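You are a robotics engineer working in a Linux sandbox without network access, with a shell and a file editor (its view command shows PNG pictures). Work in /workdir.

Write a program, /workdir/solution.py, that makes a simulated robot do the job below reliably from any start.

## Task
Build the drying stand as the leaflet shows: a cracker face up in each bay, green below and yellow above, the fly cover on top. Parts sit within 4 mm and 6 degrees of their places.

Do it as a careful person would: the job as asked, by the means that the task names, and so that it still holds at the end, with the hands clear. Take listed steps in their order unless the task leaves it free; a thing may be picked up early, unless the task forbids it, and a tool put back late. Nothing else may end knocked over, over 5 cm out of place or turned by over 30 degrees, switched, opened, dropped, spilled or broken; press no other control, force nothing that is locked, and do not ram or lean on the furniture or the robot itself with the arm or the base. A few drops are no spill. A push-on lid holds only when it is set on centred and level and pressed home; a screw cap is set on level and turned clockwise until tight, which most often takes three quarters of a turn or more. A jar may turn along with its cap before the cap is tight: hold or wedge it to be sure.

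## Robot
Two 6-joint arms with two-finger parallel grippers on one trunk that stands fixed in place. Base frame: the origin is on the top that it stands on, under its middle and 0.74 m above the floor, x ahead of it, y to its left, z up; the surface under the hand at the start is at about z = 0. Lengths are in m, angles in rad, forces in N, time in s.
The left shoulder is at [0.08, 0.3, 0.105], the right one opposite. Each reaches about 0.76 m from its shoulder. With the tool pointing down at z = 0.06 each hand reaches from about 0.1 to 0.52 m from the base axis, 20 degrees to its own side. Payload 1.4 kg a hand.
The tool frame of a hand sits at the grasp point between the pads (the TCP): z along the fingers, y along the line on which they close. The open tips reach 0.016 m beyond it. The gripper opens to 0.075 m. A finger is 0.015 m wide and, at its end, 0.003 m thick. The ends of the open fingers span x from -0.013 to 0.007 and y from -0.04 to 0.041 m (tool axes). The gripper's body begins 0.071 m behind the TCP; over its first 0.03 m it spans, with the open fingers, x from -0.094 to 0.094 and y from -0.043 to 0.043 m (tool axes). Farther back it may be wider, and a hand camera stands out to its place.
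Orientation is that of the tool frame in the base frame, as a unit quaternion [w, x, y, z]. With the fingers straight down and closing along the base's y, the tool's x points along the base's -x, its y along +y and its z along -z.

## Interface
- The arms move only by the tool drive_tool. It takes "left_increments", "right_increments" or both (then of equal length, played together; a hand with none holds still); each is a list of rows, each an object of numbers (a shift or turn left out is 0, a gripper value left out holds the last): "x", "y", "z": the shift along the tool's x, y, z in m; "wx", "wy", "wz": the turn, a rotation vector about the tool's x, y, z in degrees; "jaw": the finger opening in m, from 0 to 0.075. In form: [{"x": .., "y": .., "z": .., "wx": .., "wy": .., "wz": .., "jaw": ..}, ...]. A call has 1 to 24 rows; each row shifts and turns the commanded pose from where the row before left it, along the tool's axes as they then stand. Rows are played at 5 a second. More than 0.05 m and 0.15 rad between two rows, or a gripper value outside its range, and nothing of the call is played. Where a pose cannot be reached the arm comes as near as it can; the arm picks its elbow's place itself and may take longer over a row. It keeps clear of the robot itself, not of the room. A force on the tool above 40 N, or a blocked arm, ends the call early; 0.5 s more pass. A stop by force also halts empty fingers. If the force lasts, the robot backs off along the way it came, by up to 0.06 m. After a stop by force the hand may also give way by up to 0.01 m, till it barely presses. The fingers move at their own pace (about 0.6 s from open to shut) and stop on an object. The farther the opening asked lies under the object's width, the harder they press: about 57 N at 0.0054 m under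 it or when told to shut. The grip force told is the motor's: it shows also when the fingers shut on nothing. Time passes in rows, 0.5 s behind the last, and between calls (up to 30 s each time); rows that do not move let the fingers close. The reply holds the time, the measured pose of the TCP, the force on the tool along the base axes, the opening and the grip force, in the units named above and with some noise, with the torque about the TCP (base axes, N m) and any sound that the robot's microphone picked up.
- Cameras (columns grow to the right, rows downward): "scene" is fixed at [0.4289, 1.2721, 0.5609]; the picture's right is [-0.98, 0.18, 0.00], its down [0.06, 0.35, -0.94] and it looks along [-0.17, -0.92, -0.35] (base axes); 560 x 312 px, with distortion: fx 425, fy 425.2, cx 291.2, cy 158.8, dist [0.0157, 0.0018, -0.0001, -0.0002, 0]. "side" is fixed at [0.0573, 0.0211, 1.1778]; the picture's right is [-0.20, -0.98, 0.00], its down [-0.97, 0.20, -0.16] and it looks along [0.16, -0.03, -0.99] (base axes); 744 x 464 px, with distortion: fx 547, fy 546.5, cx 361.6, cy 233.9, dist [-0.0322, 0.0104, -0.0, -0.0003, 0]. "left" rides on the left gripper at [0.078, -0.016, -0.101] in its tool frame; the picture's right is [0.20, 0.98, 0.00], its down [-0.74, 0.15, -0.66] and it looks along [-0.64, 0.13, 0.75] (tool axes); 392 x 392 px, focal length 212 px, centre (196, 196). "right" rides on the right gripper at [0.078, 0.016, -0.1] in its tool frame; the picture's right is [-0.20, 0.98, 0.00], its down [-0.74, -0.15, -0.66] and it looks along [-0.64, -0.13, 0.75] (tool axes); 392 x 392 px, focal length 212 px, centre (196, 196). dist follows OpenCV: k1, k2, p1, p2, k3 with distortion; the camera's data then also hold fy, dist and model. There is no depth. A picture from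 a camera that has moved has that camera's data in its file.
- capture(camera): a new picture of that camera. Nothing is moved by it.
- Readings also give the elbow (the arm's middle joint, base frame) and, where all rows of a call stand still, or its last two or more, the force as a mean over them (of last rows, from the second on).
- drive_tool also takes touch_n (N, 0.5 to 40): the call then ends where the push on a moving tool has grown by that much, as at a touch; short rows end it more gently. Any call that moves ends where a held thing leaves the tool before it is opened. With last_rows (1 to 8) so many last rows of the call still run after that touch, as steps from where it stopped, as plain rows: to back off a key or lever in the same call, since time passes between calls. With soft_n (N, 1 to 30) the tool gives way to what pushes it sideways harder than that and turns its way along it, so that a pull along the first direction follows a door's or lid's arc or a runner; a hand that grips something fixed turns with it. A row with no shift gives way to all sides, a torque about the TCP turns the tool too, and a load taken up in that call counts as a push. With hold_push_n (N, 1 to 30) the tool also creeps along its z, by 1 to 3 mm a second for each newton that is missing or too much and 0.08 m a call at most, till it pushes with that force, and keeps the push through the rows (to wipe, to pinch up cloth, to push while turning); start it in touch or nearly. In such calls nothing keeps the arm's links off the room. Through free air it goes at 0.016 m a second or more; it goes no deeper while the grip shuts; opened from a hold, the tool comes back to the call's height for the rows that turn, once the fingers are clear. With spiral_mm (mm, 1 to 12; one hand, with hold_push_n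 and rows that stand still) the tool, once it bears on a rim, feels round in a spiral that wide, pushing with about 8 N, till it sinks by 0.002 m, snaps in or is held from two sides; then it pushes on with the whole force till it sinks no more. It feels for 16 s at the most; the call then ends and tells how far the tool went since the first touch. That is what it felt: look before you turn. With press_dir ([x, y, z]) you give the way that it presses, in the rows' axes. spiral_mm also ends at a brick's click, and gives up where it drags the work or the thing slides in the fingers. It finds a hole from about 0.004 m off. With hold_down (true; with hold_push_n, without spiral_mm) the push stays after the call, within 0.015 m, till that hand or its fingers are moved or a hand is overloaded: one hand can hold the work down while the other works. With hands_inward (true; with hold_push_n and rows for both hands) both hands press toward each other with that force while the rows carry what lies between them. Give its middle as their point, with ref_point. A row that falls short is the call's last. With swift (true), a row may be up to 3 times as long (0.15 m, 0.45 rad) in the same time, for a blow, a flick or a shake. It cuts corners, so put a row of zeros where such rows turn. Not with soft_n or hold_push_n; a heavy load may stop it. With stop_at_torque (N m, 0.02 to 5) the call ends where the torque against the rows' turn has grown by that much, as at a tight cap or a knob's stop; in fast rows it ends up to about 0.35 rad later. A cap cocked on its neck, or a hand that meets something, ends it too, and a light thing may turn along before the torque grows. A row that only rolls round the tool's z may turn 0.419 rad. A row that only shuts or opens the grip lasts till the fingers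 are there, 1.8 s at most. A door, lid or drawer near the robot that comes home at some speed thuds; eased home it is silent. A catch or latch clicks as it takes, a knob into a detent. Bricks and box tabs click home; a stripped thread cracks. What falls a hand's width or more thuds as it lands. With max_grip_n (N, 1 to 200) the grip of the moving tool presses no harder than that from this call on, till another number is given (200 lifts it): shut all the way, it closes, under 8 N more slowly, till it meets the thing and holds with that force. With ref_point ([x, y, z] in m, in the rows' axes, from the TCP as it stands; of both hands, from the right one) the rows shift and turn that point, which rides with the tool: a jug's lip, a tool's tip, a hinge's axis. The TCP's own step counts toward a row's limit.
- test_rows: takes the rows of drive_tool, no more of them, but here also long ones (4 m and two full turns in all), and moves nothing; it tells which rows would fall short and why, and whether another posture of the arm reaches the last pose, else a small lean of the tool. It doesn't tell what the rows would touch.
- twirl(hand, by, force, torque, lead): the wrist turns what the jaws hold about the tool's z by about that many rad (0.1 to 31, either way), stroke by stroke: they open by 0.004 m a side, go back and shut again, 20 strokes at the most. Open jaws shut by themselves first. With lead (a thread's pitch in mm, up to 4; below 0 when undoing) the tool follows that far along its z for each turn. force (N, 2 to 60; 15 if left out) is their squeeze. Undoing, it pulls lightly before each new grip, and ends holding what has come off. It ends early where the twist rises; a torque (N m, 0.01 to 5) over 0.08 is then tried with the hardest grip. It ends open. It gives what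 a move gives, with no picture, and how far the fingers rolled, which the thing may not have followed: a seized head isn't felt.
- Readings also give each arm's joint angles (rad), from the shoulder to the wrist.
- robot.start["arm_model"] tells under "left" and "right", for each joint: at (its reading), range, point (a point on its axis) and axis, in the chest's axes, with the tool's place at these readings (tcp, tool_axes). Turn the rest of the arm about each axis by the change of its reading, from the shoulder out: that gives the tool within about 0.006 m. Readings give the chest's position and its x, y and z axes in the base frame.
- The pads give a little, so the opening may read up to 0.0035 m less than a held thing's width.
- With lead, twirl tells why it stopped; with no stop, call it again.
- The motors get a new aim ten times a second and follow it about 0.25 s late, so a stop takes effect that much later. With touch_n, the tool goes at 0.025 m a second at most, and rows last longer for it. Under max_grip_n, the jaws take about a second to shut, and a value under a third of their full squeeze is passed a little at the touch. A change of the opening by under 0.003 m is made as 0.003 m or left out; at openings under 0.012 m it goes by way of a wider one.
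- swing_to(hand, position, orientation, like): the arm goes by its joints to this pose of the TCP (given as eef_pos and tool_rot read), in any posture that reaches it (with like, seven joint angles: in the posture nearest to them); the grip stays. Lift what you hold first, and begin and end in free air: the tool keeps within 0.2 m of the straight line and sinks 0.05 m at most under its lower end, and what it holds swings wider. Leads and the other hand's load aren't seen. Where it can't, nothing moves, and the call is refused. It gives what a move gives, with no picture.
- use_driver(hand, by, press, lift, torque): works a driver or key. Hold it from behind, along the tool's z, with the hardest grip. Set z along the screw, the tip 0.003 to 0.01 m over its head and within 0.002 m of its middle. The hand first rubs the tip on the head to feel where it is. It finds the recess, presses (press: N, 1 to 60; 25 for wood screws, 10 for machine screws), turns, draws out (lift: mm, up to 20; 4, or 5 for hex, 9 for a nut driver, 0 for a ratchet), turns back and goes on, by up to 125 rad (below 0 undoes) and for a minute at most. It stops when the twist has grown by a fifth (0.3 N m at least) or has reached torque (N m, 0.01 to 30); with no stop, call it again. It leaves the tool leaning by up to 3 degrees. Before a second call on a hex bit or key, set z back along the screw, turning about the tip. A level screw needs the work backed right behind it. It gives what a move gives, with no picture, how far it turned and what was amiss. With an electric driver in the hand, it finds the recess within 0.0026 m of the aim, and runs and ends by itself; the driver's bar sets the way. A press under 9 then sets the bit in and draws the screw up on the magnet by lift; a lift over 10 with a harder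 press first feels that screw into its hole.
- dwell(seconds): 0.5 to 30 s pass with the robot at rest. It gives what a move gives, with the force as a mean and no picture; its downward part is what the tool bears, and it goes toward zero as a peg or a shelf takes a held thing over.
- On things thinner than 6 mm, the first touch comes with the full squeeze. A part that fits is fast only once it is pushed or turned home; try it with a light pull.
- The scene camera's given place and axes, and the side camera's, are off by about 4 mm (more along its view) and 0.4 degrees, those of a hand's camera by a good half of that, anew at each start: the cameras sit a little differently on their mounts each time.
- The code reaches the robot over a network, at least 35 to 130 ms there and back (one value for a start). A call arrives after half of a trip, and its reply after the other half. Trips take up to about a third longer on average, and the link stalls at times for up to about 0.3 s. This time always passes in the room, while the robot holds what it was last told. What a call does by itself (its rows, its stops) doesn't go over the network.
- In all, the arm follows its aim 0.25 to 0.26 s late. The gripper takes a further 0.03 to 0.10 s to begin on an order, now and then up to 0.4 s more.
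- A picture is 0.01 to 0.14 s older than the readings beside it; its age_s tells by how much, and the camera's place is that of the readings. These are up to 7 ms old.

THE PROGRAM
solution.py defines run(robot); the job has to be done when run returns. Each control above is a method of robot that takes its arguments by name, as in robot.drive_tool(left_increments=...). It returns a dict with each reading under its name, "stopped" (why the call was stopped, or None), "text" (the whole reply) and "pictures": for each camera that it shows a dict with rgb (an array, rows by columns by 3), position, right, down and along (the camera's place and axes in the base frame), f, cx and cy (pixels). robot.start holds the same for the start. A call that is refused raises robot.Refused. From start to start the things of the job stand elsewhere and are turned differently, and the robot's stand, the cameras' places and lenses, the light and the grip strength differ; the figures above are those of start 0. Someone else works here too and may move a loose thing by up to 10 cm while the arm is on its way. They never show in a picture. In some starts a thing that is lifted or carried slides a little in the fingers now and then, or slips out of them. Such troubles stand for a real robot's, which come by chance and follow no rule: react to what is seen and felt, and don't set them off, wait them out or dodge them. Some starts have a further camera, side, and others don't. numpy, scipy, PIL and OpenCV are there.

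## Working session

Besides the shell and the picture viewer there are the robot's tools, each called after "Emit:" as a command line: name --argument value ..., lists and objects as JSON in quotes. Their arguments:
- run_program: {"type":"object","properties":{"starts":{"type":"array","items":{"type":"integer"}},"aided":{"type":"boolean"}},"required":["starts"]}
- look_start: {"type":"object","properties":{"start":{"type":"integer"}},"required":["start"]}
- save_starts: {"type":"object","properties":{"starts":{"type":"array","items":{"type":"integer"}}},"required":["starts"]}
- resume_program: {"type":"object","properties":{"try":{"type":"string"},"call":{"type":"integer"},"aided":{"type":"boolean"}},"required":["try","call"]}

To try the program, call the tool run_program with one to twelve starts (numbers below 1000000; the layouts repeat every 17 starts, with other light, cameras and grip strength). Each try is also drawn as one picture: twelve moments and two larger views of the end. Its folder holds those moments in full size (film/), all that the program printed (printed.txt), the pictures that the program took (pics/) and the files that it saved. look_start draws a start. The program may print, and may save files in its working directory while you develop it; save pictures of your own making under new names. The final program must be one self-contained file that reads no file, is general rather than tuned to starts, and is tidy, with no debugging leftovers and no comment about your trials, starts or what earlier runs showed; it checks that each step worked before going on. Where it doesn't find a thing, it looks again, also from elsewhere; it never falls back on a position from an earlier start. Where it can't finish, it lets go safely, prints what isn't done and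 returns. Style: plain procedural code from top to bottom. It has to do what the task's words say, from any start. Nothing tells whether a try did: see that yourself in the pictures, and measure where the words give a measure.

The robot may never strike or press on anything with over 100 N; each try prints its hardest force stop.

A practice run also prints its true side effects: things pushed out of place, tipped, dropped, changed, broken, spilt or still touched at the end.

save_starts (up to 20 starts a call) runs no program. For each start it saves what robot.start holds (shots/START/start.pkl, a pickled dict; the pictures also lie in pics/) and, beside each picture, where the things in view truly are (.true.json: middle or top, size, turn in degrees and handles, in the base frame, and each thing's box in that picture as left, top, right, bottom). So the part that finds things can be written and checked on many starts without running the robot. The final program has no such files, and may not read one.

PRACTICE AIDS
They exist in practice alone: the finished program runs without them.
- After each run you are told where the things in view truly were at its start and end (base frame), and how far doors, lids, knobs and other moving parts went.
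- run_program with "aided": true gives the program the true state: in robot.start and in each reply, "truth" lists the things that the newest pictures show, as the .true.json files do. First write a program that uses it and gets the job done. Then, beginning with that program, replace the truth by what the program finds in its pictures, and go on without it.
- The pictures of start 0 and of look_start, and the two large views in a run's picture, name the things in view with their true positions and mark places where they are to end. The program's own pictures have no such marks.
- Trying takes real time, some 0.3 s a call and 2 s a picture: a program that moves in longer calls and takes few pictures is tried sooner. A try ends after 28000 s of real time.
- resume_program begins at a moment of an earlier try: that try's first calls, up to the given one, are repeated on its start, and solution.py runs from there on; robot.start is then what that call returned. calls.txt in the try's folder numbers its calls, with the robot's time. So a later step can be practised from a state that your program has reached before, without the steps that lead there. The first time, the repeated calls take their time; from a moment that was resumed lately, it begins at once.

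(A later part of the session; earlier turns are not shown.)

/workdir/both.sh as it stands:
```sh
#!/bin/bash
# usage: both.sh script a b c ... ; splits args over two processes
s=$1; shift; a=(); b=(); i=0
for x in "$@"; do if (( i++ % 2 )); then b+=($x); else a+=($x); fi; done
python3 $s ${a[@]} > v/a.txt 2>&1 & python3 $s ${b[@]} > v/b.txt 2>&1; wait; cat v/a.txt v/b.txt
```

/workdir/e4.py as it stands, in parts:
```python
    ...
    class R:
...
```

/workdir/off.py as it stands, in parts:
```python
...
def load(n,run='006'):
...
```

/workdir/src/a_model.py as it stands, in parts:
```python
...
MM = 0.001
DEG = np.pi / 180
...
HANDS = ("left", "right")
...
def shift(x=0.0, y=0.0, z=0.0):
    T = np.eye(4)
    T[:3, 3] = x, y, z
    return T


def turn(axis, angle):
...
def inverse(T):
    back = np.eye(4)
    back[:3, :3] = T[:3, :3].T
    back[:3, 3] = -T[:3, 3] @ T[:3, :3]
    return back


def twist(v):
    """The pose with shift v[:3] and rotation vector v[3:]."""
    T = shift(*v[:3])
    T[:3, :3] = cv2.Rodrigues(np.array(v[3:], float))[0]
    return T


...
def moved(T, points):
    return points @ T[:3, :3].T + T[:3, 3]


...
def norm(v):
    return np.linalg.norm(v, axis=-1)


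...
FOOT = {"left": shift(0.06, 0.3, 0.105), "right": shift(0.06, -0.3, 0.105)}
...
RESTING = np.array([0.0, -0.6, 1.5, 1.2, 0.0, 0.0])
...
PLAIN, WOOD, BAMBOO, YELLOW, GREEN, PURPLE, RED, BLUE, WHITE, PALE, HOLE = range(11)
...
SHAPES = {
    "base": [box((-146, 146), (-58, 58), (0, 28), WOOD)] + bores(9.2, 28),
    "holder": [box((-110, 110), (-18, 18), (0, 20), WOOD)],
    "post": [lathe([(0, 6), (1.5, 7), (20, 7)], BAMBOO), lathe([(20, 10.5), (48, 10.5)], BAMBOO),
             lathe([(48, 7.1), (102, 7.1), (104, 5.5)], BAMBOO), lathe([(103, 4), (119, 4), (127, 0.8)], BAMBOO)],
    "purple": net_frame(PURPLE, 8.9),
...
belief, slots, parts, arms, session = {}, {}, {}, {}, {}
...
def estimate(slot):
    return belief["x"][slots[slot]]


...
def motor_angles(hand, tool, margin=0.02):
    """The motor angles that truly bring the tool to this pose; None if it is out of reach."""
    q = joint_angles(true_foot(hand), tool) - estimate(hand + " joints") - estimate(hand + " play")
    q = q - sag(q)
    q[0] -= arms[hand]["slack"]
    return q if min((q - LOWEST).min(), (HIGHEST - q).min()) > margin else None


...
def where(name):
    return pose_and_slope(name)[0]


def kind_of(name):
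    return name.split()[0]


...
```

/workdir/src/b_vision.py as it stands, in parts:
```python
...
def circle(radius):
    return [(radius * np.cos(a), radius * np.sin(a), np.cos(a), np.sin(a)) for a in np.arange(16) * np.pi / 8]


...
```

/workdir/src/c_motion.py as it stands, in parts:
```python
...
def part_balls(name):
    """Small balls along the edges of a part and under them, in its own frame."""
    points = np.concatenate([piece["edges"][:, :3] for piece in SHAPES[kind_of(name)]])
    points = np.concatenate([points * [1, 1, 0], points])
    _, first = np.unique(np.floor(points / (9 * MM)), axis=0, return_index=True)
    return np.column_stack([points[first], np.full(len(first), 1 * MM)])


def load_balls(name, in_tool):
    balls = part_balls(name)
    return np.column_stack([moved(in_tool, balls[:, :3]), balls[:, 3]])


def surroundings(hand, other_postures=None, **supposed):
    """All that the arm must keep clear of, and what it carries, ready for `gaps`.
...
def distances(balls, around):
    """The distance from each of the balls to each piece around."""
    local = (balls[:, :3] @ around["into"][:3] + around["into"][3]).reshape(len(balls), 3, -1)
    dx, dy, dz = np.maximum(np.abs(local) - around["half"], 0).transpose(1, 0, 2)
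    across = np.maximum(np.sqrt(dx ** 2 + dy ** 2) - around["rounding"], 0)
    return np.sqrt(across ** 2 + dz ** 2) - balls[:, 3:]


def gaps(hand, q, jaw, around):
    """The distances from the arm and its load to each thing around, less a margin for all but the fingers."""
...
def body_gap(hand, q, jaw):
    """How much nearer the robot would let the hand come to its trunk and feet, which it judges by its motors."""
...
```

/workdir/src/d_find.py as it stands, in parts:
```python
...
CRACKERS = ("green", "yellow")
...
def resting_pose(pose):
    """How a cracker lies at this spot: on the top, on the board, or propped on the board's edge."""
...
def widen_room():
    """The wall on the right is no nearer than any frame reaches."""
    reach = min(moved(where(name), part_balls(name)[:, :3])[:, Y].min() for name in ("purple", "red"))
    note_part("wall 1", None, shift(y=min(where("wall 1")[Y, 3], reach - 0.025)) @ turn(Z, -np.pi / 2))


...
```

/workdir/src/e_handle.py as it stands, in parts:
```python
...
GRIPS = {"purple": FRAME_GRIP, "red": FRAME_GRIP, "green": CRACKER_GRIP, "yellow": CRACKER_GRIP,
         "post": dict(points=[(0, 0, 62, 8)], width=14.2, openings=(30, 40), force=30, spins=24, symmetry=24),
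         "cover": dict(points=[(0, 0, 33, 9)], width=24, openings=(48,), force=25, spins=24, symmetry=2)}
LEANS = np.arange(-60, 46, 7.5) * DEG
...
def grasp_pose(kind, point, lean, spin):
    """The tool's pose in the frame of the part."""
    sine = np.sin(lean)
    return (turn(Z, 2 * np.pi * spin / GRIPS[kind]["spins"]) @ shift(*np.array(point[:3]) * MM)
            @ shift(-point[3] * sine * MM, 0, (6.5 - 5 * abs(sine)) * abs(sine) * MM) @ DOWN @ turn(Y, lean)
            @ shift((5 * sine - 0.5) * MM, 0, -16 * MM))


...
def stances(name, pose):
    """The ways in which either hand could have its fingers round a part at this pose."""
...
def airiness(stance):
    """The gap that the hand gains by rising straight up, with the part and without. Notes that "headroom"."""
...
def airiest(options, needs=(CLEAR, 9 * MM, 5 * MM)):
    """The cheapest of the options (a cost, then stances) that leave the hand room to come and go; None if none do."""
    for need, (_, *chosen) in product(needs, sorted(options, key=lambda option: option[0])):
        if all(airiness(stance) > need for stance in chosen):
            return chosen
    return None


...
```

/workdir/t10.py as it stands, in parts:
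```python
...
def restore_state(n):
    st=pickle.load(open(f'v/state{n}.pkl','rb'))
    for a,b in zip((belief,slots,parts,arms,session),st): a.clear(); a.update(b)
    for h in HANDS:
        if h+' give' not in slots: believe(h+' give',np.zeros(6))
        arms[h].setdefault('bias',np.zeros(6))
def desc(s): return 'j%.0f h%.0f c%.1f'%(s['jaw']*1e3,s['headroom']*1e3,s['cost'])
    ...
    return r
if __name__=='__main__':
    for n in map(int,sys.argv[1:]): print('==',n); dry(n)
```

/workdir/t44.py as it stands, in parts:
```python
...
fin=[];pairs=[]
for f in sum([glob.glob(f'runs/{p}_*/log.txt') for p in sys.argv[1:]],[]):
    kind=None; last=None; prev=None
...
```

```bash
cd /workdir && cat > chk.py <<'E'
import numpy as np
def chk(n,base,yaw,**parts):
    a=np.radians(yaw); R=np.array([[np.cos(a),np.sin(a)],[-np.sin(a),np.cos(a)]]); out=[]
    for k,ps in parts.items():
        seats=[(x,y) for x in(-131,131) for y in(-29,29)] if k=='post' else [(x,0) for x in(-78,0,78)] if k in('g','y') else [(0,0)]
        ps=np.reshape(ps,(-1,2)); e=[np.hypot(*(R@(p-base)-np.array(seats)).T).min() for p in ps]
        out.append('%s %d/%d %.1f'%(k,len(ps),len(seats),max(e)))
    print(n,' | '.join(out))
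E
python3 - <<'E'
from chk import chk
chk(73,(340,-156),-91,post=[372,-26,314,-25,308,-287,366,-288],p=[340,-156],g=[340,-233],r=[341,-156],y=[340,-233,343,-78,340,-156],c=[341,-157])
chk(74,(334,-139),-90,post=[363,-270,362,-8,305,-271,304,-9],p=[333,-139],g=[334,-139,333,-217,333,-62],r=[333,-139],y=[334,-217,333,-61,334,-140],c=[334,-138])
chk(75,(325,48),-92,post=[359,178,291,-83,301,179,349,-85],p=[325,48],g=[323,-29,326,47,328,124],r=[324,48],y=[326,48,330,126,322,-30],c=[327,48])
chk(76,(337,52),-87,post=[359,185,315,-81,301,181,373,-77],p=[336,52],g=[333,130,337,53,342,-27],r=[337,52],y=[332,130,337,53,341,-27],c=[338,52])
chk(77,(338,-55),-95,post=[298,-183,321,78,356,-188,378,73],p=[339,-55],g=[345,22,338,-54],r=[339,-54],y=[338,-54,346,23,332,-132],c=[339,-55])
chk(78,(347,169),-92,post=[381,299,322,301,371,37],p=[347,168],g=[347,168,350,245,344,91],r=[347,169],y=[350,248,348,169,343,91],c=[347,169])
chk(79,(350,40),-90,post=[379,172,322,171,321,-91,379,-91],p=[349,40],g=[351,118,349,41,351,-39],r=[350,40],y=[350,120,350,40,349,-38],c=[351,40])
chk(80,(343,-47),-86,post=[306,81,323,-180,363,85,381,-176],p=[343,-47],g=[338,30,346,-49],r=[343,-47],y=[350,-125,344,-48,337,31],c=[343,-47])
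chk(81,(276,126),-89,post=[303,258,245,257,248,-5,306,-4],p=[275,126],g=[277,49,275,203,276,125],r=[276,126],y=[276,126,275,204,275,48],c=[276,124])
chk(82,(356,-24),-90,post=[385,107,385,-155,327,107,327,-155],p=[356,-24],g=[357,55,356,-102,357,-24],r=[355,-24],y=[357,-101,356,53,357,-24],c=[356,-24])
chk(83,(332,-152),-90,post=[360,-21,361,-283,303,-21,303,-283],p=[332,-152],g=[332,-153,333,-232,330,-76],r=[332,-151],y=[332,-152,334,-74,333,-229],c=[333,-152])
chk(84,(352,54),-92,post=[385,185,319,-76,327,186,376,-77],p=[352,54],g=[352,54,356,131,351,-23],r=[351,54],y=[350,-23,356,131,352,54],c=[352,54])
E
ls runs/018_start73 runs/018_start73/film; ls runs/018_start73/pics | wc -l; ls runs/018_start73/pics | tail -6; tail -5 runs/018_start73/calls.txt | cut -c1-200; df -h /workdir | tail -1
```

```text
73 post 4/4 0.9 | p 1/1 0.0 | g 1/3 1.7 | r 1/1 1.0 | y 3/3 1.7 | c 1/1 1.4
74 post 4/4 1.4 | p 1/1 1.0 | g 3/3 1.4 | r 1/1 1.0 | y 3/3 1.0 | c 1/1 1.0
75 post 4/4 1.2 | p 1/1 0.0 | g 3/3 2.0 | r 1/1 1.0 | y 3/3 2.3 | c 1/1 2.0
76 post 4/4 0.7 | p 1/1 1.0 | g 3/3 1.4 | r 1/1 0.0 | y 3/3 1.1 | c 1/1 1.0
77 post 4/4 0.5 | p 1/1 1.0 | g 2/3 1.0 | r 1/1 1.4 | y 3/3 1.2 | c 1/1 1.0
78 post 3/4 0.6 | p 1/1 1.0 | g 3/3 2.0 | r 1/1 0.0 | y 3/3 1.3 | c 1/1 0.0
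79 post 4/4 1.0 | p 1/1 1.0 | g 3/3 1.4 | r 1/1 0.0 | y 3/3 2.0 | c 1/1 1.0
80 post 4/4 1.3 | p 1/1 0.0 | g 2/3 3.6 | r 1/1 0.0 | y 3/3 1.6 | c 1/1 0.0
81 post 4/4 1.4 | p 1/1 1.0 | g 3/3 1.1 | r 1/1 0.0 | y 3/3 2.4 | c 1/1 2.0
82 post 4/4 0.0 | p 1/1 0.0 | g 3/3 1.4 | r 1/1 1.0 | y 3/3 1.4 | c 1/1 0.0
83 post 4/4 1.0 | p 1/1 0.0 | g 3/3 2.8 | r 1/1 1.0 | y 3/3 2.0 | c 1/1 1.0
84 post 4/4 1.2 | p 1/1 0.0 | g 3/3 2.0 | r 1/1 1.0 | y 3/3 1.6 | c 1/1 0.0
runs/018_start73:
calls.txt
film
film.png
pics
printed.txt
solution.py

runs/018_start73/film:
00_0s.png
01_36s.png
02_75s.png
03_128s.png
04_179s.png
05_251s.png
06_353s.png
07_489s.png
08_672s.png
09_789s.png
10_925s.png
11_1061s.png
590
804_right.json
804_right.png
807_left.json
807_left.png
810_right.json
810_right.png
751 1046.5 s capture
752 1050.6 s drive_tool
753 1055.6 s drive_tool
754 1055.7 s capture
755 1060.6 s drive_tool
/dev/vda        252G   28G   54G  35% /
```

View /workdir/runs/018_start73/film.png

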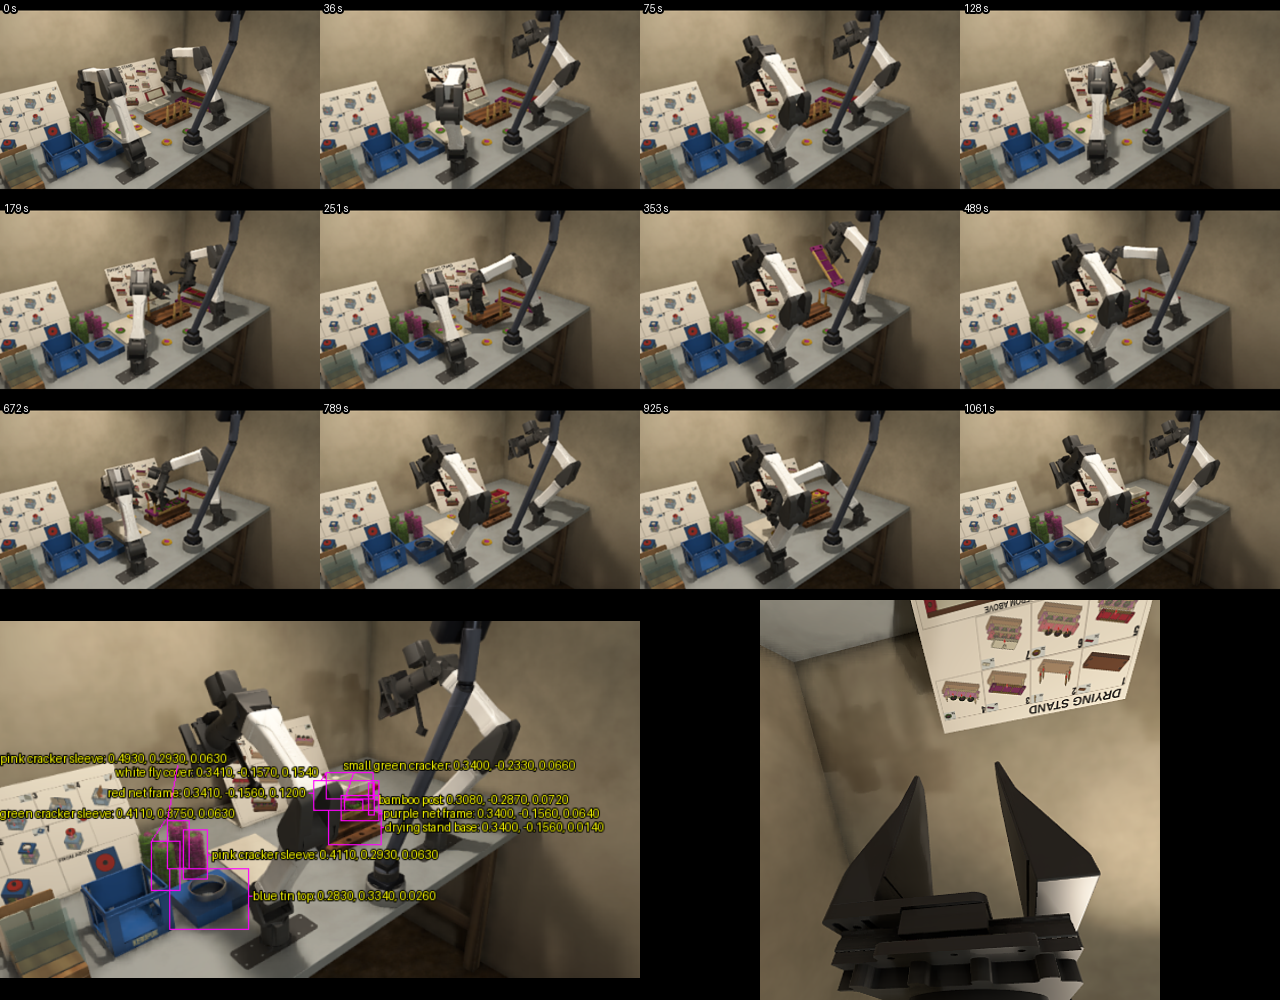

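```bash
cd /workdir && python3 - <<'E'
import pickle,numpy as np
rows=pickle.load(open('v/rows45.pkl','rb'))
for k in('green','yellow'):
    r=[x for x in rows if x[1]==k]
    e=np.array([x[4]-x[3] for x in r]); yaw=np.radians([x[5]+90 for x in r])
    m=e.mean(0); e0=e-m
    loc=np.column_stack([e0[:,0]*np.cos(yaw)+e0[:,1]*np.sin(yaw),-e0[:,0]*np.sin(yaw)+e0[:,1]*np.cos(yaw)])
    print(k,'mean',m.round(2),'own frame mean',loc.mean(0).round(2),'sd',loc.std(0).round(2))
    for b in(-1,0,1):
        s=np.array([x[2]==b for x in r]); print('  bay',b,e[s].mean(0).round(2),e[s].std(0).round(2),'believed',np.mean([x[3] for x in r if x[2]==b],0).round(2))
    n=np.hypot(*e.T); 
    for i in np.argsort(-n)[:6]: print('   ',r[i][0],r[i][2],e[i].round(1),loc[i].round(1),'bel',r[i][3].round(1))
# by run: common part
runs=sorted({x[0] for x in rows})
for k in('green','yellow'):
    M=np.array([[x[4]-x[3] for x in rows if x[0]==u and x[1]==k] for u in runs if sum(x[0]==u and x[1]==k for x in rows)==3])
    print(k,'sd of run mean',M.mean(1).std(0).round(2),'within',np.sqrt(M.var(1,ddof=1).mean(0)).round(2))
E
grep -n "capture" runs/018_start80/calls.txt | wc -l; ls runs/018_start80/pics/*.png | wc -l
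```

```text
green mean [0.31 0.59] own frame mean [ 0.36 -0.27] sd [0.59 0.52]
  bay -1 [0.3  0.45] [0.49 0.8 ] believed [ 0.37 -0.47]
  bay 0 [0.31 0.6 ] [0.56 0.77] believed [-0.25  0.04]
  bay 1 [0.32 0.72] [0.38 0.68] believed [-0.58 -0.15]
    015_start46 0 [0.8 2.3] [ 1.7 -0.4] bel [0.4 0.6]
    017_start70 0 [0.4 2.1] [-0.1 -1.5] bel [-0.4 -0.1]
    016_start63 -1 [0.6 2. ] [ 1.3 -0.6] bel [-0.8 -2.6]
    017_start69 -1 [-0.2  2.1] [ 1.4 -0.7] bel [ 1.1 -0.4]
    015_start46 1 [1.2 1.6] [-1.4 -0. ] bel [ 1.1 -0.2]
    016_start56 -1 [1.  1.5] [ 0.  -1.1] bel [-1.   0.1]
yellow mean [0.02 0.21] own frame mean [ 0.28 -0.23] sd [0.57 0.59]
  bay -1 [-0.08  0.28] [0.62 0.8 ] believed [-0.07  0.44]
  bay 0 [0.06 0.15] [0.6  0.57] believed [-0.17  0.4 ]
  bay 1 [0.07 0.19] [0.59 0.57] believed [-0.31  0.46]
    017_start69 -1 [0.3 2.5] [1.8 1.4] bel [0.6 1.2]
    015_start47 -1 [-1.9  0.3] [ 1.9 -0.1] bel [ 1.9 -1. ]
    017_start64 -1 [-0.4  1.9] [ 0.4 -1.7] bel [ 0.4 -0.6]
    016_start52 -1 [-0.7  1.7] [ 1.3 -0.9] bel [-0.4  0.9]
    015_start46 1 [1.7 0.2] [ 0.9 -1.3] bel [-1.4  1.4]
    017_start58 -1 [ 1.4 -0.7] [ 1.  -1.4] bel [-1.6  3. ]
green sd of run mean [0.32 0.56] within [0.45 0.63]
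yellow sd of run mean [0.45 0.43] within [0.5  0.61]
313
317
```

```bash
cd /workdir && grep -H "TRUTH MOVED" runs/01[2567]_*/log.txt | sed 's/runs\///; s/\/log.txt//' | cut -c1-160; grep -H ">> search" runs/01[2567]_*/log.txt | sed 's/runs\///; s/\/log.txt//' | awk '{printf "%s %s %s; ",$1,$5,$6}'; echo; cat fake.py | head -40
```

```text
012_start23:615 yellow 2; 012_start30:355 green 2; 012_start30:466 base ; 012_start32:583 yellow 0; 012_start35:476 red ; 012_start41:536 base ; 012_start44:651 cover ; 015_start25:767 cover ; 015_start25:783 cover ; 015_start40:742 cover ; 015_start42:282 purple ; 015_start42:520 green 1; 015_start43:488 red ; 015_start43:721 cover ; 015_start45:464 green 1; 015_start46:637 yellow 0; 015_start46:709 cover ; 015_start48:649 cover ; 016_start53:614 yellow 2; 016_start53:681 cover ; 016_start57:710 cover ; 016_start61:699 cover ; 016_start63:578 yellow 1; 017_start55:553 red ; 017_start58:650 yellow 2; 017_start62:271 purple ; 017_start65:646 cover ; 017_start68:673 cover ; 
class Fake:
    """kinematic stand-in: moves exactly, no pictures"""
    def __init__(s,start):
        s.start=start; s.calls=0; s.rows=0
        s.T={}; s.jaw={}
        for h in HANDS:
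            w,*a=start[h+'_tool_rot']; s.T[h]=twist([*start[h+'_eef_pos'],*(2*np.arctan2(norm(a),w)*np.array(a)/norm(a))]); s.jaw[h]=0.075
    def reply(s):
        from scipy.spatial.transform import Rotation as R
        r=dict(stopped=None,text='')
        for h in HANDS:
            x,y,z,w=R.from_matrix(s.T[h][:3,:3]).as_quat()
            r.update({h+'_eef_pos':s.T[h][:3,3],h+'_tool_rot':[w,x,y,z],h+'_gripper_width':s.jaw[h],h+'_ft_force':[0,0,0]})
        return r
    def drive_tool(s,**k):
        s.calls+=1
        for h in HANDS:
            for r in k.get(h+'_increments',[]):
                s.rows+=1
                s.T[h]=s.T[h]@twist([r.get(a,0) for a in 'xyz']+[r.get('w'+a,0)*DEG for a in 'xyz']); s.jaw[h]=r.get('jaw',s.jaw[h])
        return s.reply()
```

```bash
cd /workdir && cat > t46.py <<'E'
import glob,pickle,numpy as np,sys
for run in sorted(sum([glob.glob(f'runs/{p}_start*') for p in sys.argv[1:]],[])):
    seen={}
    for f in sorted(glob.glob(run+'/s*.pkl')):
        for t in pickle.load(open(f,'rb'))[4]:
            if t['centre'][2]<0.016 and ('cracker' in t['name'] or 'base' in t['name'] or 'holder' in t['name']):
                L=seen.setdefault(t['name'],[])
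                if not any(np.hypot(*(np.array(t['centre'][:2])-c[1][:2]))<0.012 for c in L): L.append((int(f[-7:-4]),t['centre'],t['yaw'],t['tilt']))
    for k,L in seen.items():
        if len(L)>(3 if 'small' in k else 1): print(run[5:],k,L)
E
python3 t46.py 012 015 016 017 | cut -c1-260
```

```text
012_start23 small yellow cracker [(1, [0.165, 0.002, 0.006], 23.0, 0), (1, [0.362, 0.071, 0.014], 13.0, 0), (1, [0.447, 0.076, 0.014], 83.0, 0), (237, [0.426, 0.125, 0.014], 78.0, 0)]
012_start30 small green cracker [(1, [0.139, 0.415, 0.006], -31.0, 0), (1, [0.32, 0.432, 0.014], -22.0, 0), (1, [0.227, 0.433, 0.014], -14.0, 0), (145, [0.253, 0.389, 0.014], -8.0, 0)]
012_start32 small yellow cracker [(1, [0.271, 0.079, 0.014], -60.0, 0), (1, [0.538, 0.125, 0.006], 62.0, 0), (1, [0.082, -0.096, 0.006], 104.0, 0), (238, [0.165, -0.078, 0.006], 110.0, 0)]
016_start54 small green cracker [(1, [0.082, 0.158, 0.006], -120.0, 0), (1, [0.364, 0.2, 0.014], 163.0, 0), (1, [0.518, 0.207, 0.012], -73.0, 13), (170, [0.2, 0.108, 0.015], -100.0, 1)]
016_start61 small yellow cracker [(1, [0.157, 0.26, 0.006], -11.0, 0), (1, [0.148, 0.093, 0.006], -126.0, 0), (1, [0.483, 0.353, 0.013], -154.0, 15), (246, [0.174, 0.307, 0.013], -12.0, 0)]
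016_start63 small yellow cracker [(1, [0.125, -0.142, 0.006], 19.0, 0), (1, [0.288, 0.184, 0.014], -4.0, 0), (1, [0.16, 0.238, 0.006], -120.0, 0), (218, [0.165, -0.183, 0.006], 19.0, 0)]
017_start71 small green cracker [(1, [0.082, 0.158, 0.006], -120.0, 0), (1, [0.364, 0.2, 0.014], 163.0, 0), (1, [0.518, 0.207, 0.012], -73.0, 13), (170, [0.198, 0.108, 0.012], -101.0, 2)]
```

```bash
cd /workdir && cat lib.py | head -12; cat > t47.py <<'E'
src=open('t10.py').read().split("if __name__")[0]; exec(src)
LAY=[0,18,19,37,21,22,23,24,25,26,27,28,29,30,31,32,33]
def foot(n):
    k=kind_of(n); p=part_balls(n)[:,:3]; return moved(where(n),p)[:,:2]
def hull_gap(a,b):
    pa,pb=[cv2.convexHull((foot(x)*1000).astype(np.float32)) for x in (a,b)]
    return min(min(-cv2.pointPolygonTest(pa,tuple(map(float,p[0])),True) for p in pb),min(-cv2.pointPolygonTest(pb,tuple(map(float,p[0])),True) for p in pa))
THINGS=['base','holder','purple','red','cover']+[f'{c} {i}' for c in CRACKERS for i in range(3)]
def room_gap(n):
    around=surroundings('left',**{m:None for m in parts if kind_of(m) not in('leaflet','wall','trunk')})
    b=load_balls(n,where(n)); return 1000*min(distances(b,around).min(),session['clutter'].query(b[:,:3])[0].min())
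if sys.argv[1]=='gaps':
    G={}
    for n in LAY:
        restore_state(n)
        for i,a in enumerate(THINGS):
            G.setdefault((kind_of(a),'room'),[]).append(room_gap(a))
            for b in THINGS[:i]: G.setdefault(tuple(kind_of(x).replace('yellow','green') for x in(a,b)),[]).append(hull_gap(a,b))
            T=where(a); G.setdefault((kind_of(a),'reach'),[]).append(-1000*min(norm(T[:2,3]-FOOT[h][:2,3]) for h in HANDS))
            G.setdefault((kind_of(a),'near'),[]).append(1000*min(norm(T[:2,3]-FOOT[h][:2,3]) for h in HANDS))
    pickle.dump({k:min(v) for k,v in G.items()},open('v/G.pkl','wb'))
    for k,v in G.items():
        if min(v)<120: print(k,np.sort(v)[:3].round(0),end='; ')
E
python3 t47.py gaps
```

```text
import os
os.environ['OMP_NUM_THREADS']=os.environ['OPENBLAS_NUM_THREADS']='1'
import glob as _g, pickle, time, json, sys
for _f in sorted(_g.glob('/workdir/src/*.py')):
    exec(compile(open(_f).read(),_f,'exec'))
np.set_printoptions(precision=3,suppress=True,linewidth=200)
class Stub:
    def __init__(s,start): s.start=start
('base', 'room') [116. 126. 129.]; ('base', 'reach') [-407. -387. -386.]; ('holder', 'room') [27. 37. 45.]; ('holder', 'base') [17. 17. 18.]; ('holder', 'reach') [-340. -319. -310.]; ('purple', 'room') [21. 22. 23.]; ('purple', 'base') [22. 23. 24.]; ('purple', 'holder') [15. 28. 30.]; ('purple', 'reach') [-362. -342. -340.]; ('red', 'room') [21. 22. 24.]; ('red', 'purple') [26. 29. 30.]; ('red', 'reach') [-504. -474. -451.]; ('cover', 'room') [14. 16. 17.]; ('cover', 'base') [18. 18. 19.]; ('cover', 'purple') [41. 45. 51.]; ('cover', 'reach') [-500. -499. -498.]; ('green', 'room') [ 3. 10. 13.]; ('green', 'base') [31. 31. 34.]; ('green', 'holder') [33. 39. 40.]; ('green', 'purple') [ 99. 121. 182.]; ('green', 'cover')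 [32. 34. 34.]; ('green', 'reach') [-559. -521. -518.]; ('green', 'green') [30. 33. 35.]; ('yellow', 'room') [17. 20. 22.]; ('yellow', 'reach') [-509. -489. -473.]; ('yellow', 'near') [ 94. 121. 128.]; 
```

```bash
cd /workdir && cat >> t47.py <<'E'
else:
    G=pickle.load(open('v/G.pkl','rb')); _restore=restore_state
    def okay(a):
        if room_gap(a)<max(G[kind_of(a),'room'] if G[kind_of(a),'room']<40 else 40,8): return False
        d=1000*min(norm(where(a)[:2,3]-FOOT[h][:2,3]) for h in HANDS)
        if d>-G[kind_of(a),'reach']+10 or d<min(G[kind_of(a),'near']-10,150): return False
        for b in THINGS:
            if b!=a:
                ks={kind_of(x) for x in(a,b)}; need=15 if not ks&set(CRACKERS) else 28
                if hull_gap(a,b)<need: return False
        return True
    def restore_state(seed):
        _restore(LAY[seed%17]); rnd=np.random.default_rng(seed)
        for a in THINGS*2:
            s,w={'base':(.012,3),'holder':(.02,10),'purple':(.025,8),'red':(.04,25),'cover':(.012,3)}.get(kind_of(a),(.045,0))
            old=parts[a]['anchor'].copy(); T=where(a)
            for _ in range(60):
                N=shift(*rnd.normal(size=2)*s)@T@turn(Z,rnd.normal()*w*DEG)
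                if kind_of(a) in CRACKERS: N=resting_pose(N)
                parts[a]['anchor']=N@inverse(twist(estimate(a)))
                if okay(a): break
            else: parts[a]['anchor']=old
        widen_room()
    if __name__=='__main__':
        for n in map(int,sys.argv[1:]):
            print('==',n)
            try: dry(n)
            except Exception: import traceback; print(traceback.format_exc())
E
sed -i "s/^if sys.argv\[1\]=='gaps':/if sys.argv[1:]==['gaps']:/" t47.py
timeout 570 ./both.sh t47.py $(seq 100 123) > v/stress1.txt; grep -c "cover True" v/stress1.txt; grep -E "^==|False|Error|NO " v/stress1.txt | grep -B1 -vE "^==" | cut -c1-300
```

```text
24
== 102
 green 0 l l-30 j75 h45 c1.0 > j62 h45 c2.1; green 1 l l-7 j75 h45 c0.9 > j62 h45 c2.1; NO PLAN ['green 2'] [0] 69 [green False 7s]
== 104
 green 1 r l-7 j75 h45 c1.5 > j62 h45 c2.1; NO PLAN ['green 0', 'green 2'] [0, 0] 125 [green False 6s]
== 106
 green 0 l l-30 j75 h45 c1.5 > j62 h45 c2.1; green 2 l l-15 j75 h45 c1.0 > j62 h45 c1.9; NO PLAN ['green 1'] [0] 86 [green False 7s]
== 108
 green 0 r l-15 j75 h45 c0.8 > j62 h45 c2.1; green 1 l l30 j75 h65 c1.8 RELAY [ 0.216 -0.028] > j75 h45 c1.0; green 1 r l-15 j75 h45 c0.8 > j62 h45 c1.9; NO PLAN ['green 2'] [0] 61 [green False 9s]
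--
== 116
 green 0 r l-7 j75 h45 c0.8 > j62 h45 c2.1; green 2 l l-45 j75 h45 c1.2 > j62 h45 c1.9; NO PLAN ['green 1'] [0] 77 [green False 6s]
--
== 120
 green 0 r l-7 j75 h45 c0.8 > j62 h45 c2.1; green 2 l l-22 j75 h45 c1.5 > j62 h45 c1.9; NO PLAN ['green 1'] [0] 86 [green False 6s]
 yellow 0 l l-30 j75 h45 c1.5 > j62 h45 c1.9; yellow 1 l l-38 j75 h45 c1.6 > j62 h45 c1.8; NO PLAN ['yellow 2'] [0] 117 [yellow False 6s]
== 122
 green 2 l l-45 j75 h45 c1.7 > j62 h45 c2.5; green 0 l l-30 j75 h45 c1.0 > j62 h45 c2.5; NO PLAN ['green 1'] [2] 61 [green False 27s]
--
== 103
 yellow 0 l l-38 j75 h45 c0.7 > j62 h45 c1.9; yellow 1 l l-30 j75 h45 c1.5 > j62 h45 c1.8; NO PLAN ['yellow 2'] [0] 111 [yellow False 6s]
--
== 109
 green 0 l l-30 j75 h45 c0.9 > j62 h45 c2.1; green 1 l l-15 j75 h45 c0.8 > j62 h45 c1.9; NO PLAN ['green 2'] [0] 75 [green False 6s]
--
== 113
 green 1 l l-38 j75 h45 c1.0 > j62 h45 c2.1; green 0 l l-45 j75 h85 c2.0 > j62 h45 c1.9; NO PLAN ['green 2'] [0] 77 [green False 6s]
== 115
 yellow 1 l l-30 j75 h45 c0.6 > j62 h45 c1.8; yellow 0 l l-22 j75 h45 c1.0 > j62 h45 c1.9; NO PLAN ['yellow 2'] [0] 111 [yellow False 6s]
== 117
 green 0 r l7 j75 h45 c1.1 > j62 h45 c2.2; green 1 r l-22 j75 h45 c1.5 > j62 h45 c1.9; NO PLAN ['green 2'] [0] 70 [green False 8s]
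== 119
 green 0 l l-30 j75 h45 c1.0 > j62 h45 c2.1; green 1 l l-45 j75 h145 c1.1 > j62 h45 c1.9; NO PLAN ['green 2'] [0] 75 [green False 6s]
--
== 123
 green 0 l l-30 j75 h45 c1.5 > j62 h45 c2.1; green 2 l l7 j75 h75 c1.0 > j62 h45 c2.7; NO PLAN ['green 1'] [0] 86 [green False 7s]
```

```bash
cd /workdir && cat > t48.py <<'E'
import sys; sys.argv=['x']; __name__='m'
exec(open('t47.py').read())
real=[]
for n in LAY:
    _restore(n); real+=[(*where(a)[:2,3],np.arccos(min(1,where(a)[2,2]))/DEG) for a in THINGS[5:]]
fails={102:['green 2'],104:['green 0','green 2'],106:['green 1'],108:['green 2'],116:['green 1'],120:['green 1','yellow 2'],122:['green 1'],103:['yellow 2'],109:['green 2'],113:['green 2'],115:['yellow 2'],117:['green 2'],119:['green 2'],123:['green 1']}
F=[]
for seed,names in fails.items():
    restore_state(seed)
    for name in names:
        T=where(name); grip=GRIPS['green']; ik=0; best=(-9,None)
        for hand in HANDS:
            around=surroundings(hand,[RESTING],**{name:T})
            labels=[m for m in parts if kind_of(m)!='camera' for p in SHAPES[kind_of(m)] if p['colour']!=HOLE]+['other','self','clutter','wrist','body']
            for lean,spin in product(LEANS,range(24)):
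                g=grasp_pose('green',grip['points'][0],lean,spin); q=motor_angles(hand,T@g,0.08)
                if q is None or motor_angles(hand,shift(z=.03)@T@g,0.048) is None: continue
                ik+=1
                for jaw in(.062,.068):
                    gp=np.append(gaps(hand,q,jaw,around),body_gap(hand,q,jaw)+4*MM)
                    if gp.min()>best[0]: best=(gp.min(),labels[gp.argmin()],hand,round(lean/DEG))
        print(seed,name,T[:3,3],'tilt%.0f'%(np.arccos(min(1,T[2,2]))/DEG),'d%.0f'%(1000*min(norm(T[:2,3]-FOOT[h][:2,3]) for h in HANDS)),'room%.0f'%room_gap(name),'ik',ik,'%.1f'%(best[0]*1e3),best[1:])
        F.append(T[:2,3])
im=np.full((800,1200,3),255,np.uint8); P=lambda x,y:(int(750-y*1000),int(720-x*1000))
for x,y,t in real: cv2.circle(im,P(x,y),5,(0,150,0) if t<4 else (255,0,0),-1)
for x,y in F: cv2.circle(im,P(x,y),6,(0,0,255),2)
for c,r in(((.06,.3),50),((.06,-.3),50),((-.01,0),52)): cv2.circle(im,P(*c),r,(0,0,0),1)
cv2.imwrite('v/map.png',im[:, 150:1100])
E
python3 t48.py
```

```text
102 green 2 [0.422 0.473 0.   ] tilt0 d402 room18 ik 167 -8.4 ('clutter', 'left', 38)
104 green 0 [0.357 0.232 0.   ] tilt0 d304 room18 ik 212 -9.0 ('clutter', 'left', 38)
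104 green 2 [0.227 0.194 0.   ] tilt0 d198 room21 ik 268 -1.9 ('clutter', 'left', 7)
106 green 1 [0.446 0.364 0.   ] tilt0 d391 room18 ik 182 -9.7 ('yellow 2', 'left', 38)
108 green 2 [0.465 0.261 0.   ] tilt0 d407 room21 ik 171 -2.9 ('board', 'left', 38)
116 green 1 [0.547 0.333 0.   ] tilt0 d489 room25 ik 119 -2.9 ('board', 'left', 38)
120 green 1 [0.571 0.399 0.   ] tilt0 d520 room18 ik 71 -13.7 ('clutter', 'left', 38)
120 yellow 2 [0.277 0.361 0.   ] tilt0 d225 room18 ik 209 -6.6 ('green 2', 'left', 38)
122 green 1 [0.352 0.248 0.   ] tilt0 d297 room22 ik 215 2.3 ('table', 'left', 30)
103 yellow 2 [0.321 0.355 0.   ] tilt0 d267 room18 ik 203 -2.9 ('board', 'left', 38)
109 green 2 [0.372 0.51  0.   ] tilt0 d376 room18 ik 181 -13.5 ('clutter', 'left', 38)
113 green 2 [0.333 0.444 0.005] tilt11 d309 room18 ik 194 -0.5 ('yellow 1', 'left', 45)
115 yellow 2 [0.388 0.501 0.   ] tilt0 d385 room23 ik 181 -2.9 ('board', 'left', 38)
117 green 2 [0.421 0.3   0.   ] tilt0 d361 room18 ik 184 -13.0 ('board', 'left', 45)
119 green 2 [0.468 0.48  0.   ] tilt0 d446 room18 ik 145 -9.2 ('clutter', 'left', 38)
123 green 1 [0.545 0.381 0.   ] tilt0 d491 room18 ik 110 -12.4 ('clutter', 'left', 30)
```

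View /workdir/v/map.png

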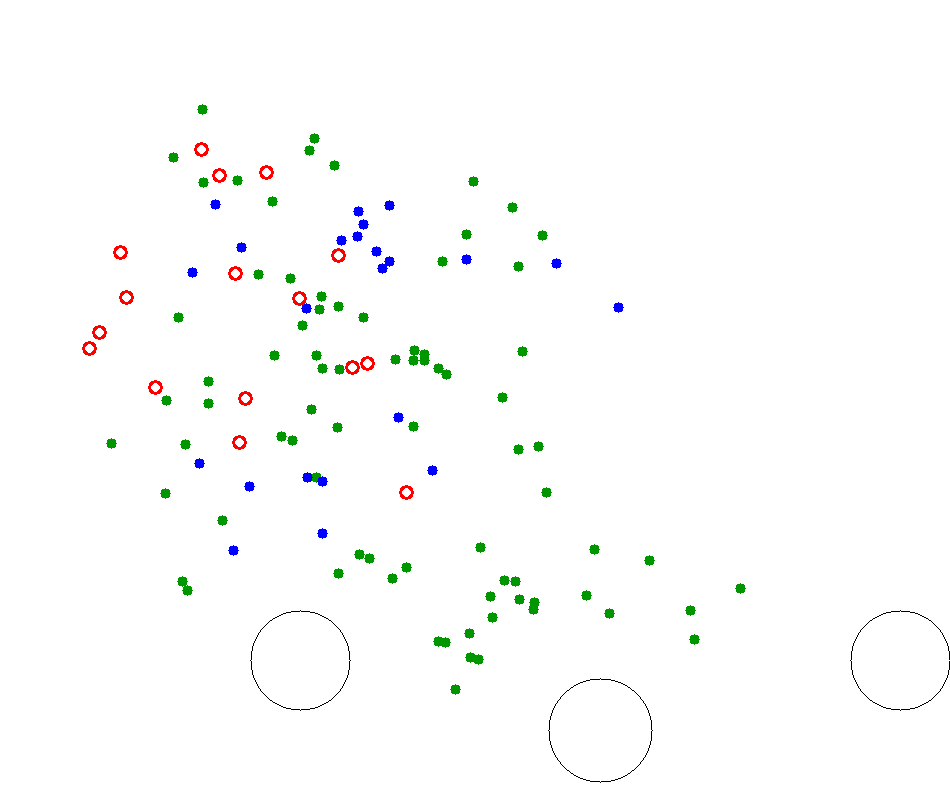

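```bash
cd /workdir && python3 - <<'E'
s=open('t47.py').read()
s=s.replace("session['clutter'].query(b[:,:3])[0].min())","cdist(session['clutter'].data[:,:2],b[:,:2]).min())")
s=s.replace("if min(v)<120: print(k,np.sort(v)[:3].round(0),end='; ')","if k[1]=='room': print(k,np.sort(v)[:8].round(0))")
open('t47.py','w').write(s)
E
python3 t47.py gaps; timeout 540 ./both.sh t47.py $(seq 100 123) > v/stress1.txt; grep -c "cover True" v/stress1.txt; grep -E "^==|False|Error|NO " v/stress1.txt | grep -B1 -vE "^==" | cut -c1-300
```

```text
('base', 'room') [116. 126. 129. 132. 134. 135. 137. 138.]
('holder', 'room') [27. 37. 45. 48. 73. 78. 87. 89.]
('purple', 'room') [21. 22. 23. 23. 30. 30. 34. 39.]
('red', 'room') [21. 22. 24. 24. 24. 24. 24. 24.]
('cover', 'room') [14. 16. 17. 17. 17. 17. 18. 19.]
('green', 'room') [ 3. 10. 13. 15. 15. 22. 22. 25.]
('yellow', 'room') [17. 20. 22. 23. 27. 27. 27. 30.]
24
== 116
 green 0 r l-7 j75 h45 c0.8 > j62 h45 c2.1; green 1 l l-30 j75 h45 c0.9 > j62 h45 c1.8; NO PLAN ['green 2'] [4] 76 [green False 23s]
--
== 117
 green 0 r l7 j75 h45 c1.1 > j62 h45 c2.2; green 1 r l-22 j75 h45 c1.5 > j62 h45 c1.9; NO PLAN ['green 2'] [1] 70 [green False 26s]
```

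```bash
cd /workdir && cat > t49.py <<'E'
import sys; args=sys.argv[1:]; sys.argv=['x']; __name__='m'
exec(open('t47.py').read())
def why(name):
    T=where(name); grip=GRIPS[kind_of(name)]; res=[]; ik=0
    for hand in HANDS:
        around=surroundings(hand,[RESTING],**{name:T})
        labels=[m for m in parts if kind_of(m)!='camera' for p in SHAPES[kind_of(m)] if p['colour']!=HOLE]+['other','self','clutter','wrist','body']
        for pt,lean,spin in product(grip['points'],LEANS,range(grip['spins'])):
            g=grasp_pose(kind_of(name),pt,lean,spin); q=motor_angles(hand,T@g,0.08)
            if q is None or motor_angles(hand,shift(z=.03)@T@g,0.048) is None: continue
            ik+=1
            gp=np.append(gaps(hand,q,min(grip['openings'])*MM,around),body_gap(hand,q,.062)+4*MM)
            res.append((round(gp.min()*1e3,1),labels[gp.argmin()],hand[0],round(lean/DEG)))
    print(name,T[:3,3],'tilt%.0f'%(np.arccos(min(1,T[2,2]))/DEG),'d%.0f'%(1000*min(norm(T[:2,3]-FOOT[h][:2,3]) for h in HANDS)),'room%.0f'%room_gap(name),'ik',ik,sorted(res)[::-1][:8])
    for s in stances(name,T)[:8]: print('   ',s['hold'][0],round(s['hold'][2]/DEG),s['q'],'air%.1f'%(airiness(s)*1e3),desc(s))
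_pm2=plan_move
def plan_move(names,goal):
    r=_pm2(names,goal)
    if r[0] is None:
        print()
        for n in names: why(n)
        raise StopIteration
    return r
for n in map(int,args):
    print('==',n)
    try: dry(n)
    except StopIteration: pass
E
./both.sh t49.py 116 117 | grep -vE "post True|purple True"| cut -c1-330
```

```text
== 116
 green 0 r l-7 j75 h45 c0.8 > j62 h45 c2.1; green 1 l l-30 j75 h45 c0.9 > j62 h45 c1.8; NO PLAN ['green 2'] [4] 76
green 2 [0.198 0.369 0.   ] tilt0 d154 room17 ik 209 [(np.float64(2.4), 'table', 'l', 22), (np.float64(2.3), 'table', 'l', 30), (np.float64(1.0), 'clutter', 'l', 15), (np.float64(0.9), 'self', 'l', 38), (np.float64(0.7), 'clutter', 'l', 38), (np.float64(-0.8), 'body', 'l', 7), (np.float64(-1.4), 'clutter', 'l', 0), (np.float64(-
    left 15 [-0.161 -0.44   2.671  0.989 -0.306  1.401] air0.0 j62 h0 c2.1
    left 22 [-0.304 -0.353  2.68   0.971 -0.419  1.241] air0.0 j62 h0 c1.9
    left 30 [-0.425 -0.231  2.679  0.958 -0.516  1.089] air0.0 j68 h0 c2.0
    left 38 [-0.643 -0.279  2.799  0.925 -0.64   1.105] air0.0 j62 h0 c2.9
== 117
 green 0 r l7 j75 h45 c1.1 > j62 h45 c2.2; green 1 r l-22 j75 h45 c1.5 > j62 h45 c1.9; NO PLAN ['green 2'] [1] 70
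green 2 [0.437 0.226 0.005] tilt10 d384 room11 ik 183 [(np.float64(3.6), 'board', 'l', 45), (np.float64(-0.1), 'clutter', 'l', 45), (np.float64(-1.2), 'board', 'l', -60), (np.float64(-1.6), 'clutter', 'l', 38), (np.float64(-2.6), 'board', 'r', -60), (np.float64(-3.3), 'board', 'l', -60), (np.float64(-3.6), 'clutter', 'l', -52), 
    left 45 [-0.543  0.666  1.577  1.083 -0.592  1.242] air5.5 j75 h115 c2.2
```

```bash
cd /workdir && cat > t50.py <<'E'
import sys; sys.argv=['x']; __name__='m'
exec(open('t47.py').read())
L=[]
for n in LAY:
    _restore(n)
    for a in THINGS[5:]:
        b=load_balls(a,where(a)); D=cdist(session['clutter'].data[:,:2],b[:,:2]); i=D.min(1).argmin()
        S=stances(a,where(a)); air=max([airiness(s) for s in sorted(S,key=lambda s:s['cost'])[:25]],default=0)
        L.append((round(D.min()*1e3),n,a,where(a)[:2,3].round(2).tolist(),round(room_gap(a)),len(S),round(air*1e3)))
for x in sorted(L)[:10]: print(x)
print()
for x in sorted(L,key=lambda x:x[5])[:10]: print(x)
E
python3 t50.py
```

```text
(22, 19, 'green 2', [0.25, 0.17], 22, 13, 18)
(22, 22, 'green 2', [0.47, 0.22], 22, 4, 19)
(23, 28, 'yellow 1', [0.4, 0.42], 23, 22, 18)
(25, 32, 'green 2', [0.45, 0.22], 25, 3, 17)
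(26, 28, 'green 2', [0.28, 0.41], 26, 22, 18)
(35, 21, 'green 1', [0.44, 0.31], 35, 24, 20)
(38, 0, 'green 1', [0.26, 0.4], 38, 48, 19)
(38, 23, 'green 1', [0.3, 0.2], 38, 72, 20)
(39, 23, 'green 2', [0.46, 0.21], 39, 5, 22)
(39, 37, 'green 2', [0.51, 0.21], 39, 5, 19)

(25, 32, 'green 2', [0.45, 0.22], 25, 3, 17)
(22, 22, 'green 2', [0.47, 0.22], 22, 4, 19)
(39, 37, 'green 2', [0.51, 0.21], 39, 5, 19)
(39, 23, 'green 2', [0.46, 0.21], 39, 5, 22)
(284, 27, 'yellow 0', [0.15, 0.26], 20, 6, 17)
(22, 19, 'green 2', [0.25, 0.17], 22, 13, 18)
(86, 28, 'green 0', [0.17, 0.37], 43, 15, 22)
(93, 25, 'green 0', [0.61, 0.4], 69, 16, 18)
(118, 19, 'green 0', [0.51, 0.09], 15, 21, 19)
(26, 28, 'green 2', [0.28, 0.41], 26, 22, 18)
```

```bash
cd /workdir && cat > t51.py <<'E'
import sys; args=sys.argv[1:]; sys.argv=['x']; __name__='m'
exec(open('t47.py').read())
def sample_cases(n,count=40):
    _restore(n); rnd=np.random.default_rng(n); out=[]
    while len(out)<count:
        a=THINGS[5+rnd.integers(6)]; old=parts[a]['anchor'].copy(); T=where(a)
        N=resting_pose(shift(*rnd.normal(size=2)*0.04)@T); parts[a]['anchor']=N@inverse(twist(estimate(a)))
        b=load_balls(a,N)
        if cdist(session['clutter'].data[:,:2],b[:,:2]).min()>0.02 and okay(a): out.append((a,N))
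        parts[a]['anchor']=old
    return out
bad=[]
for n in map(int,args):
    cases=sample_cases(n); cnt=[]
    for a,N in cases:
        old=parts[a]['anchor'].copy(); parts[a]['anchor']=N@inverse(twist(estimate(a)))
        S=stances(a,N); ok=airiest([(s['cost'],s) for s in S]); cnt.append(len(S))
        if not ok:
            bad.append((n,a,N)); print('BAD',n,a,N[:3,3],'tilt%.0f'%(np.arccos(min(1,N[2,2]))/DEG),'room%.0f'%room_gap(a),'d%.0f'%(1000*min(norm(N[:2,3]-FOOT[h][:2,3]) for h in HANDS)),len(S),flush=True)
        parts[a]['anchor']=old
    print(n,np.sort(cnt)[:8],flush=True)
pickle.dump(bad,open(f'v/bad{args[0]}.pkl','wb'))
E
time ./both.sh t51.py 0 18 19 37 21 22 23 24 25 26 27 28 29 30 31 32 33
```

```text
0 [ 9 28 31 38 40 40 43 46]
19 [ 8 11 18 20 23 30 35 36]
21 [24 28 28 29 31 34 36 43]
23 [ 1  3  4  6 35 37 39 43]
25 [ 2  9 15 16 16 21 22 25]
27 [ 8 17 18 19 20 27 27 28]
29 [ 5  9 10 11 17 18 19 26]
31 [ 4  6 17 18 18 20 27 32]
33 [ 1  8 14 15 17 19 20 27]
18 [ 3  7 12 18 21 36 41 45]
37 [ 6  8 20 23 27 42 46 47]
22 [24 34 41 55 58 59 61 66]
24 [ 4  8  9 23 29 29 30 40]
26 [10 12 16 17 21 21 22 26]
28 [17 17 20 23 24 28 31 35]
30 [10 18 25 31 31 35 44 48]
32 [ 3 15 23 26 28 30 38 41]
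real	3m14.647s
user	6m5.772s
sys	0m0.116s
```

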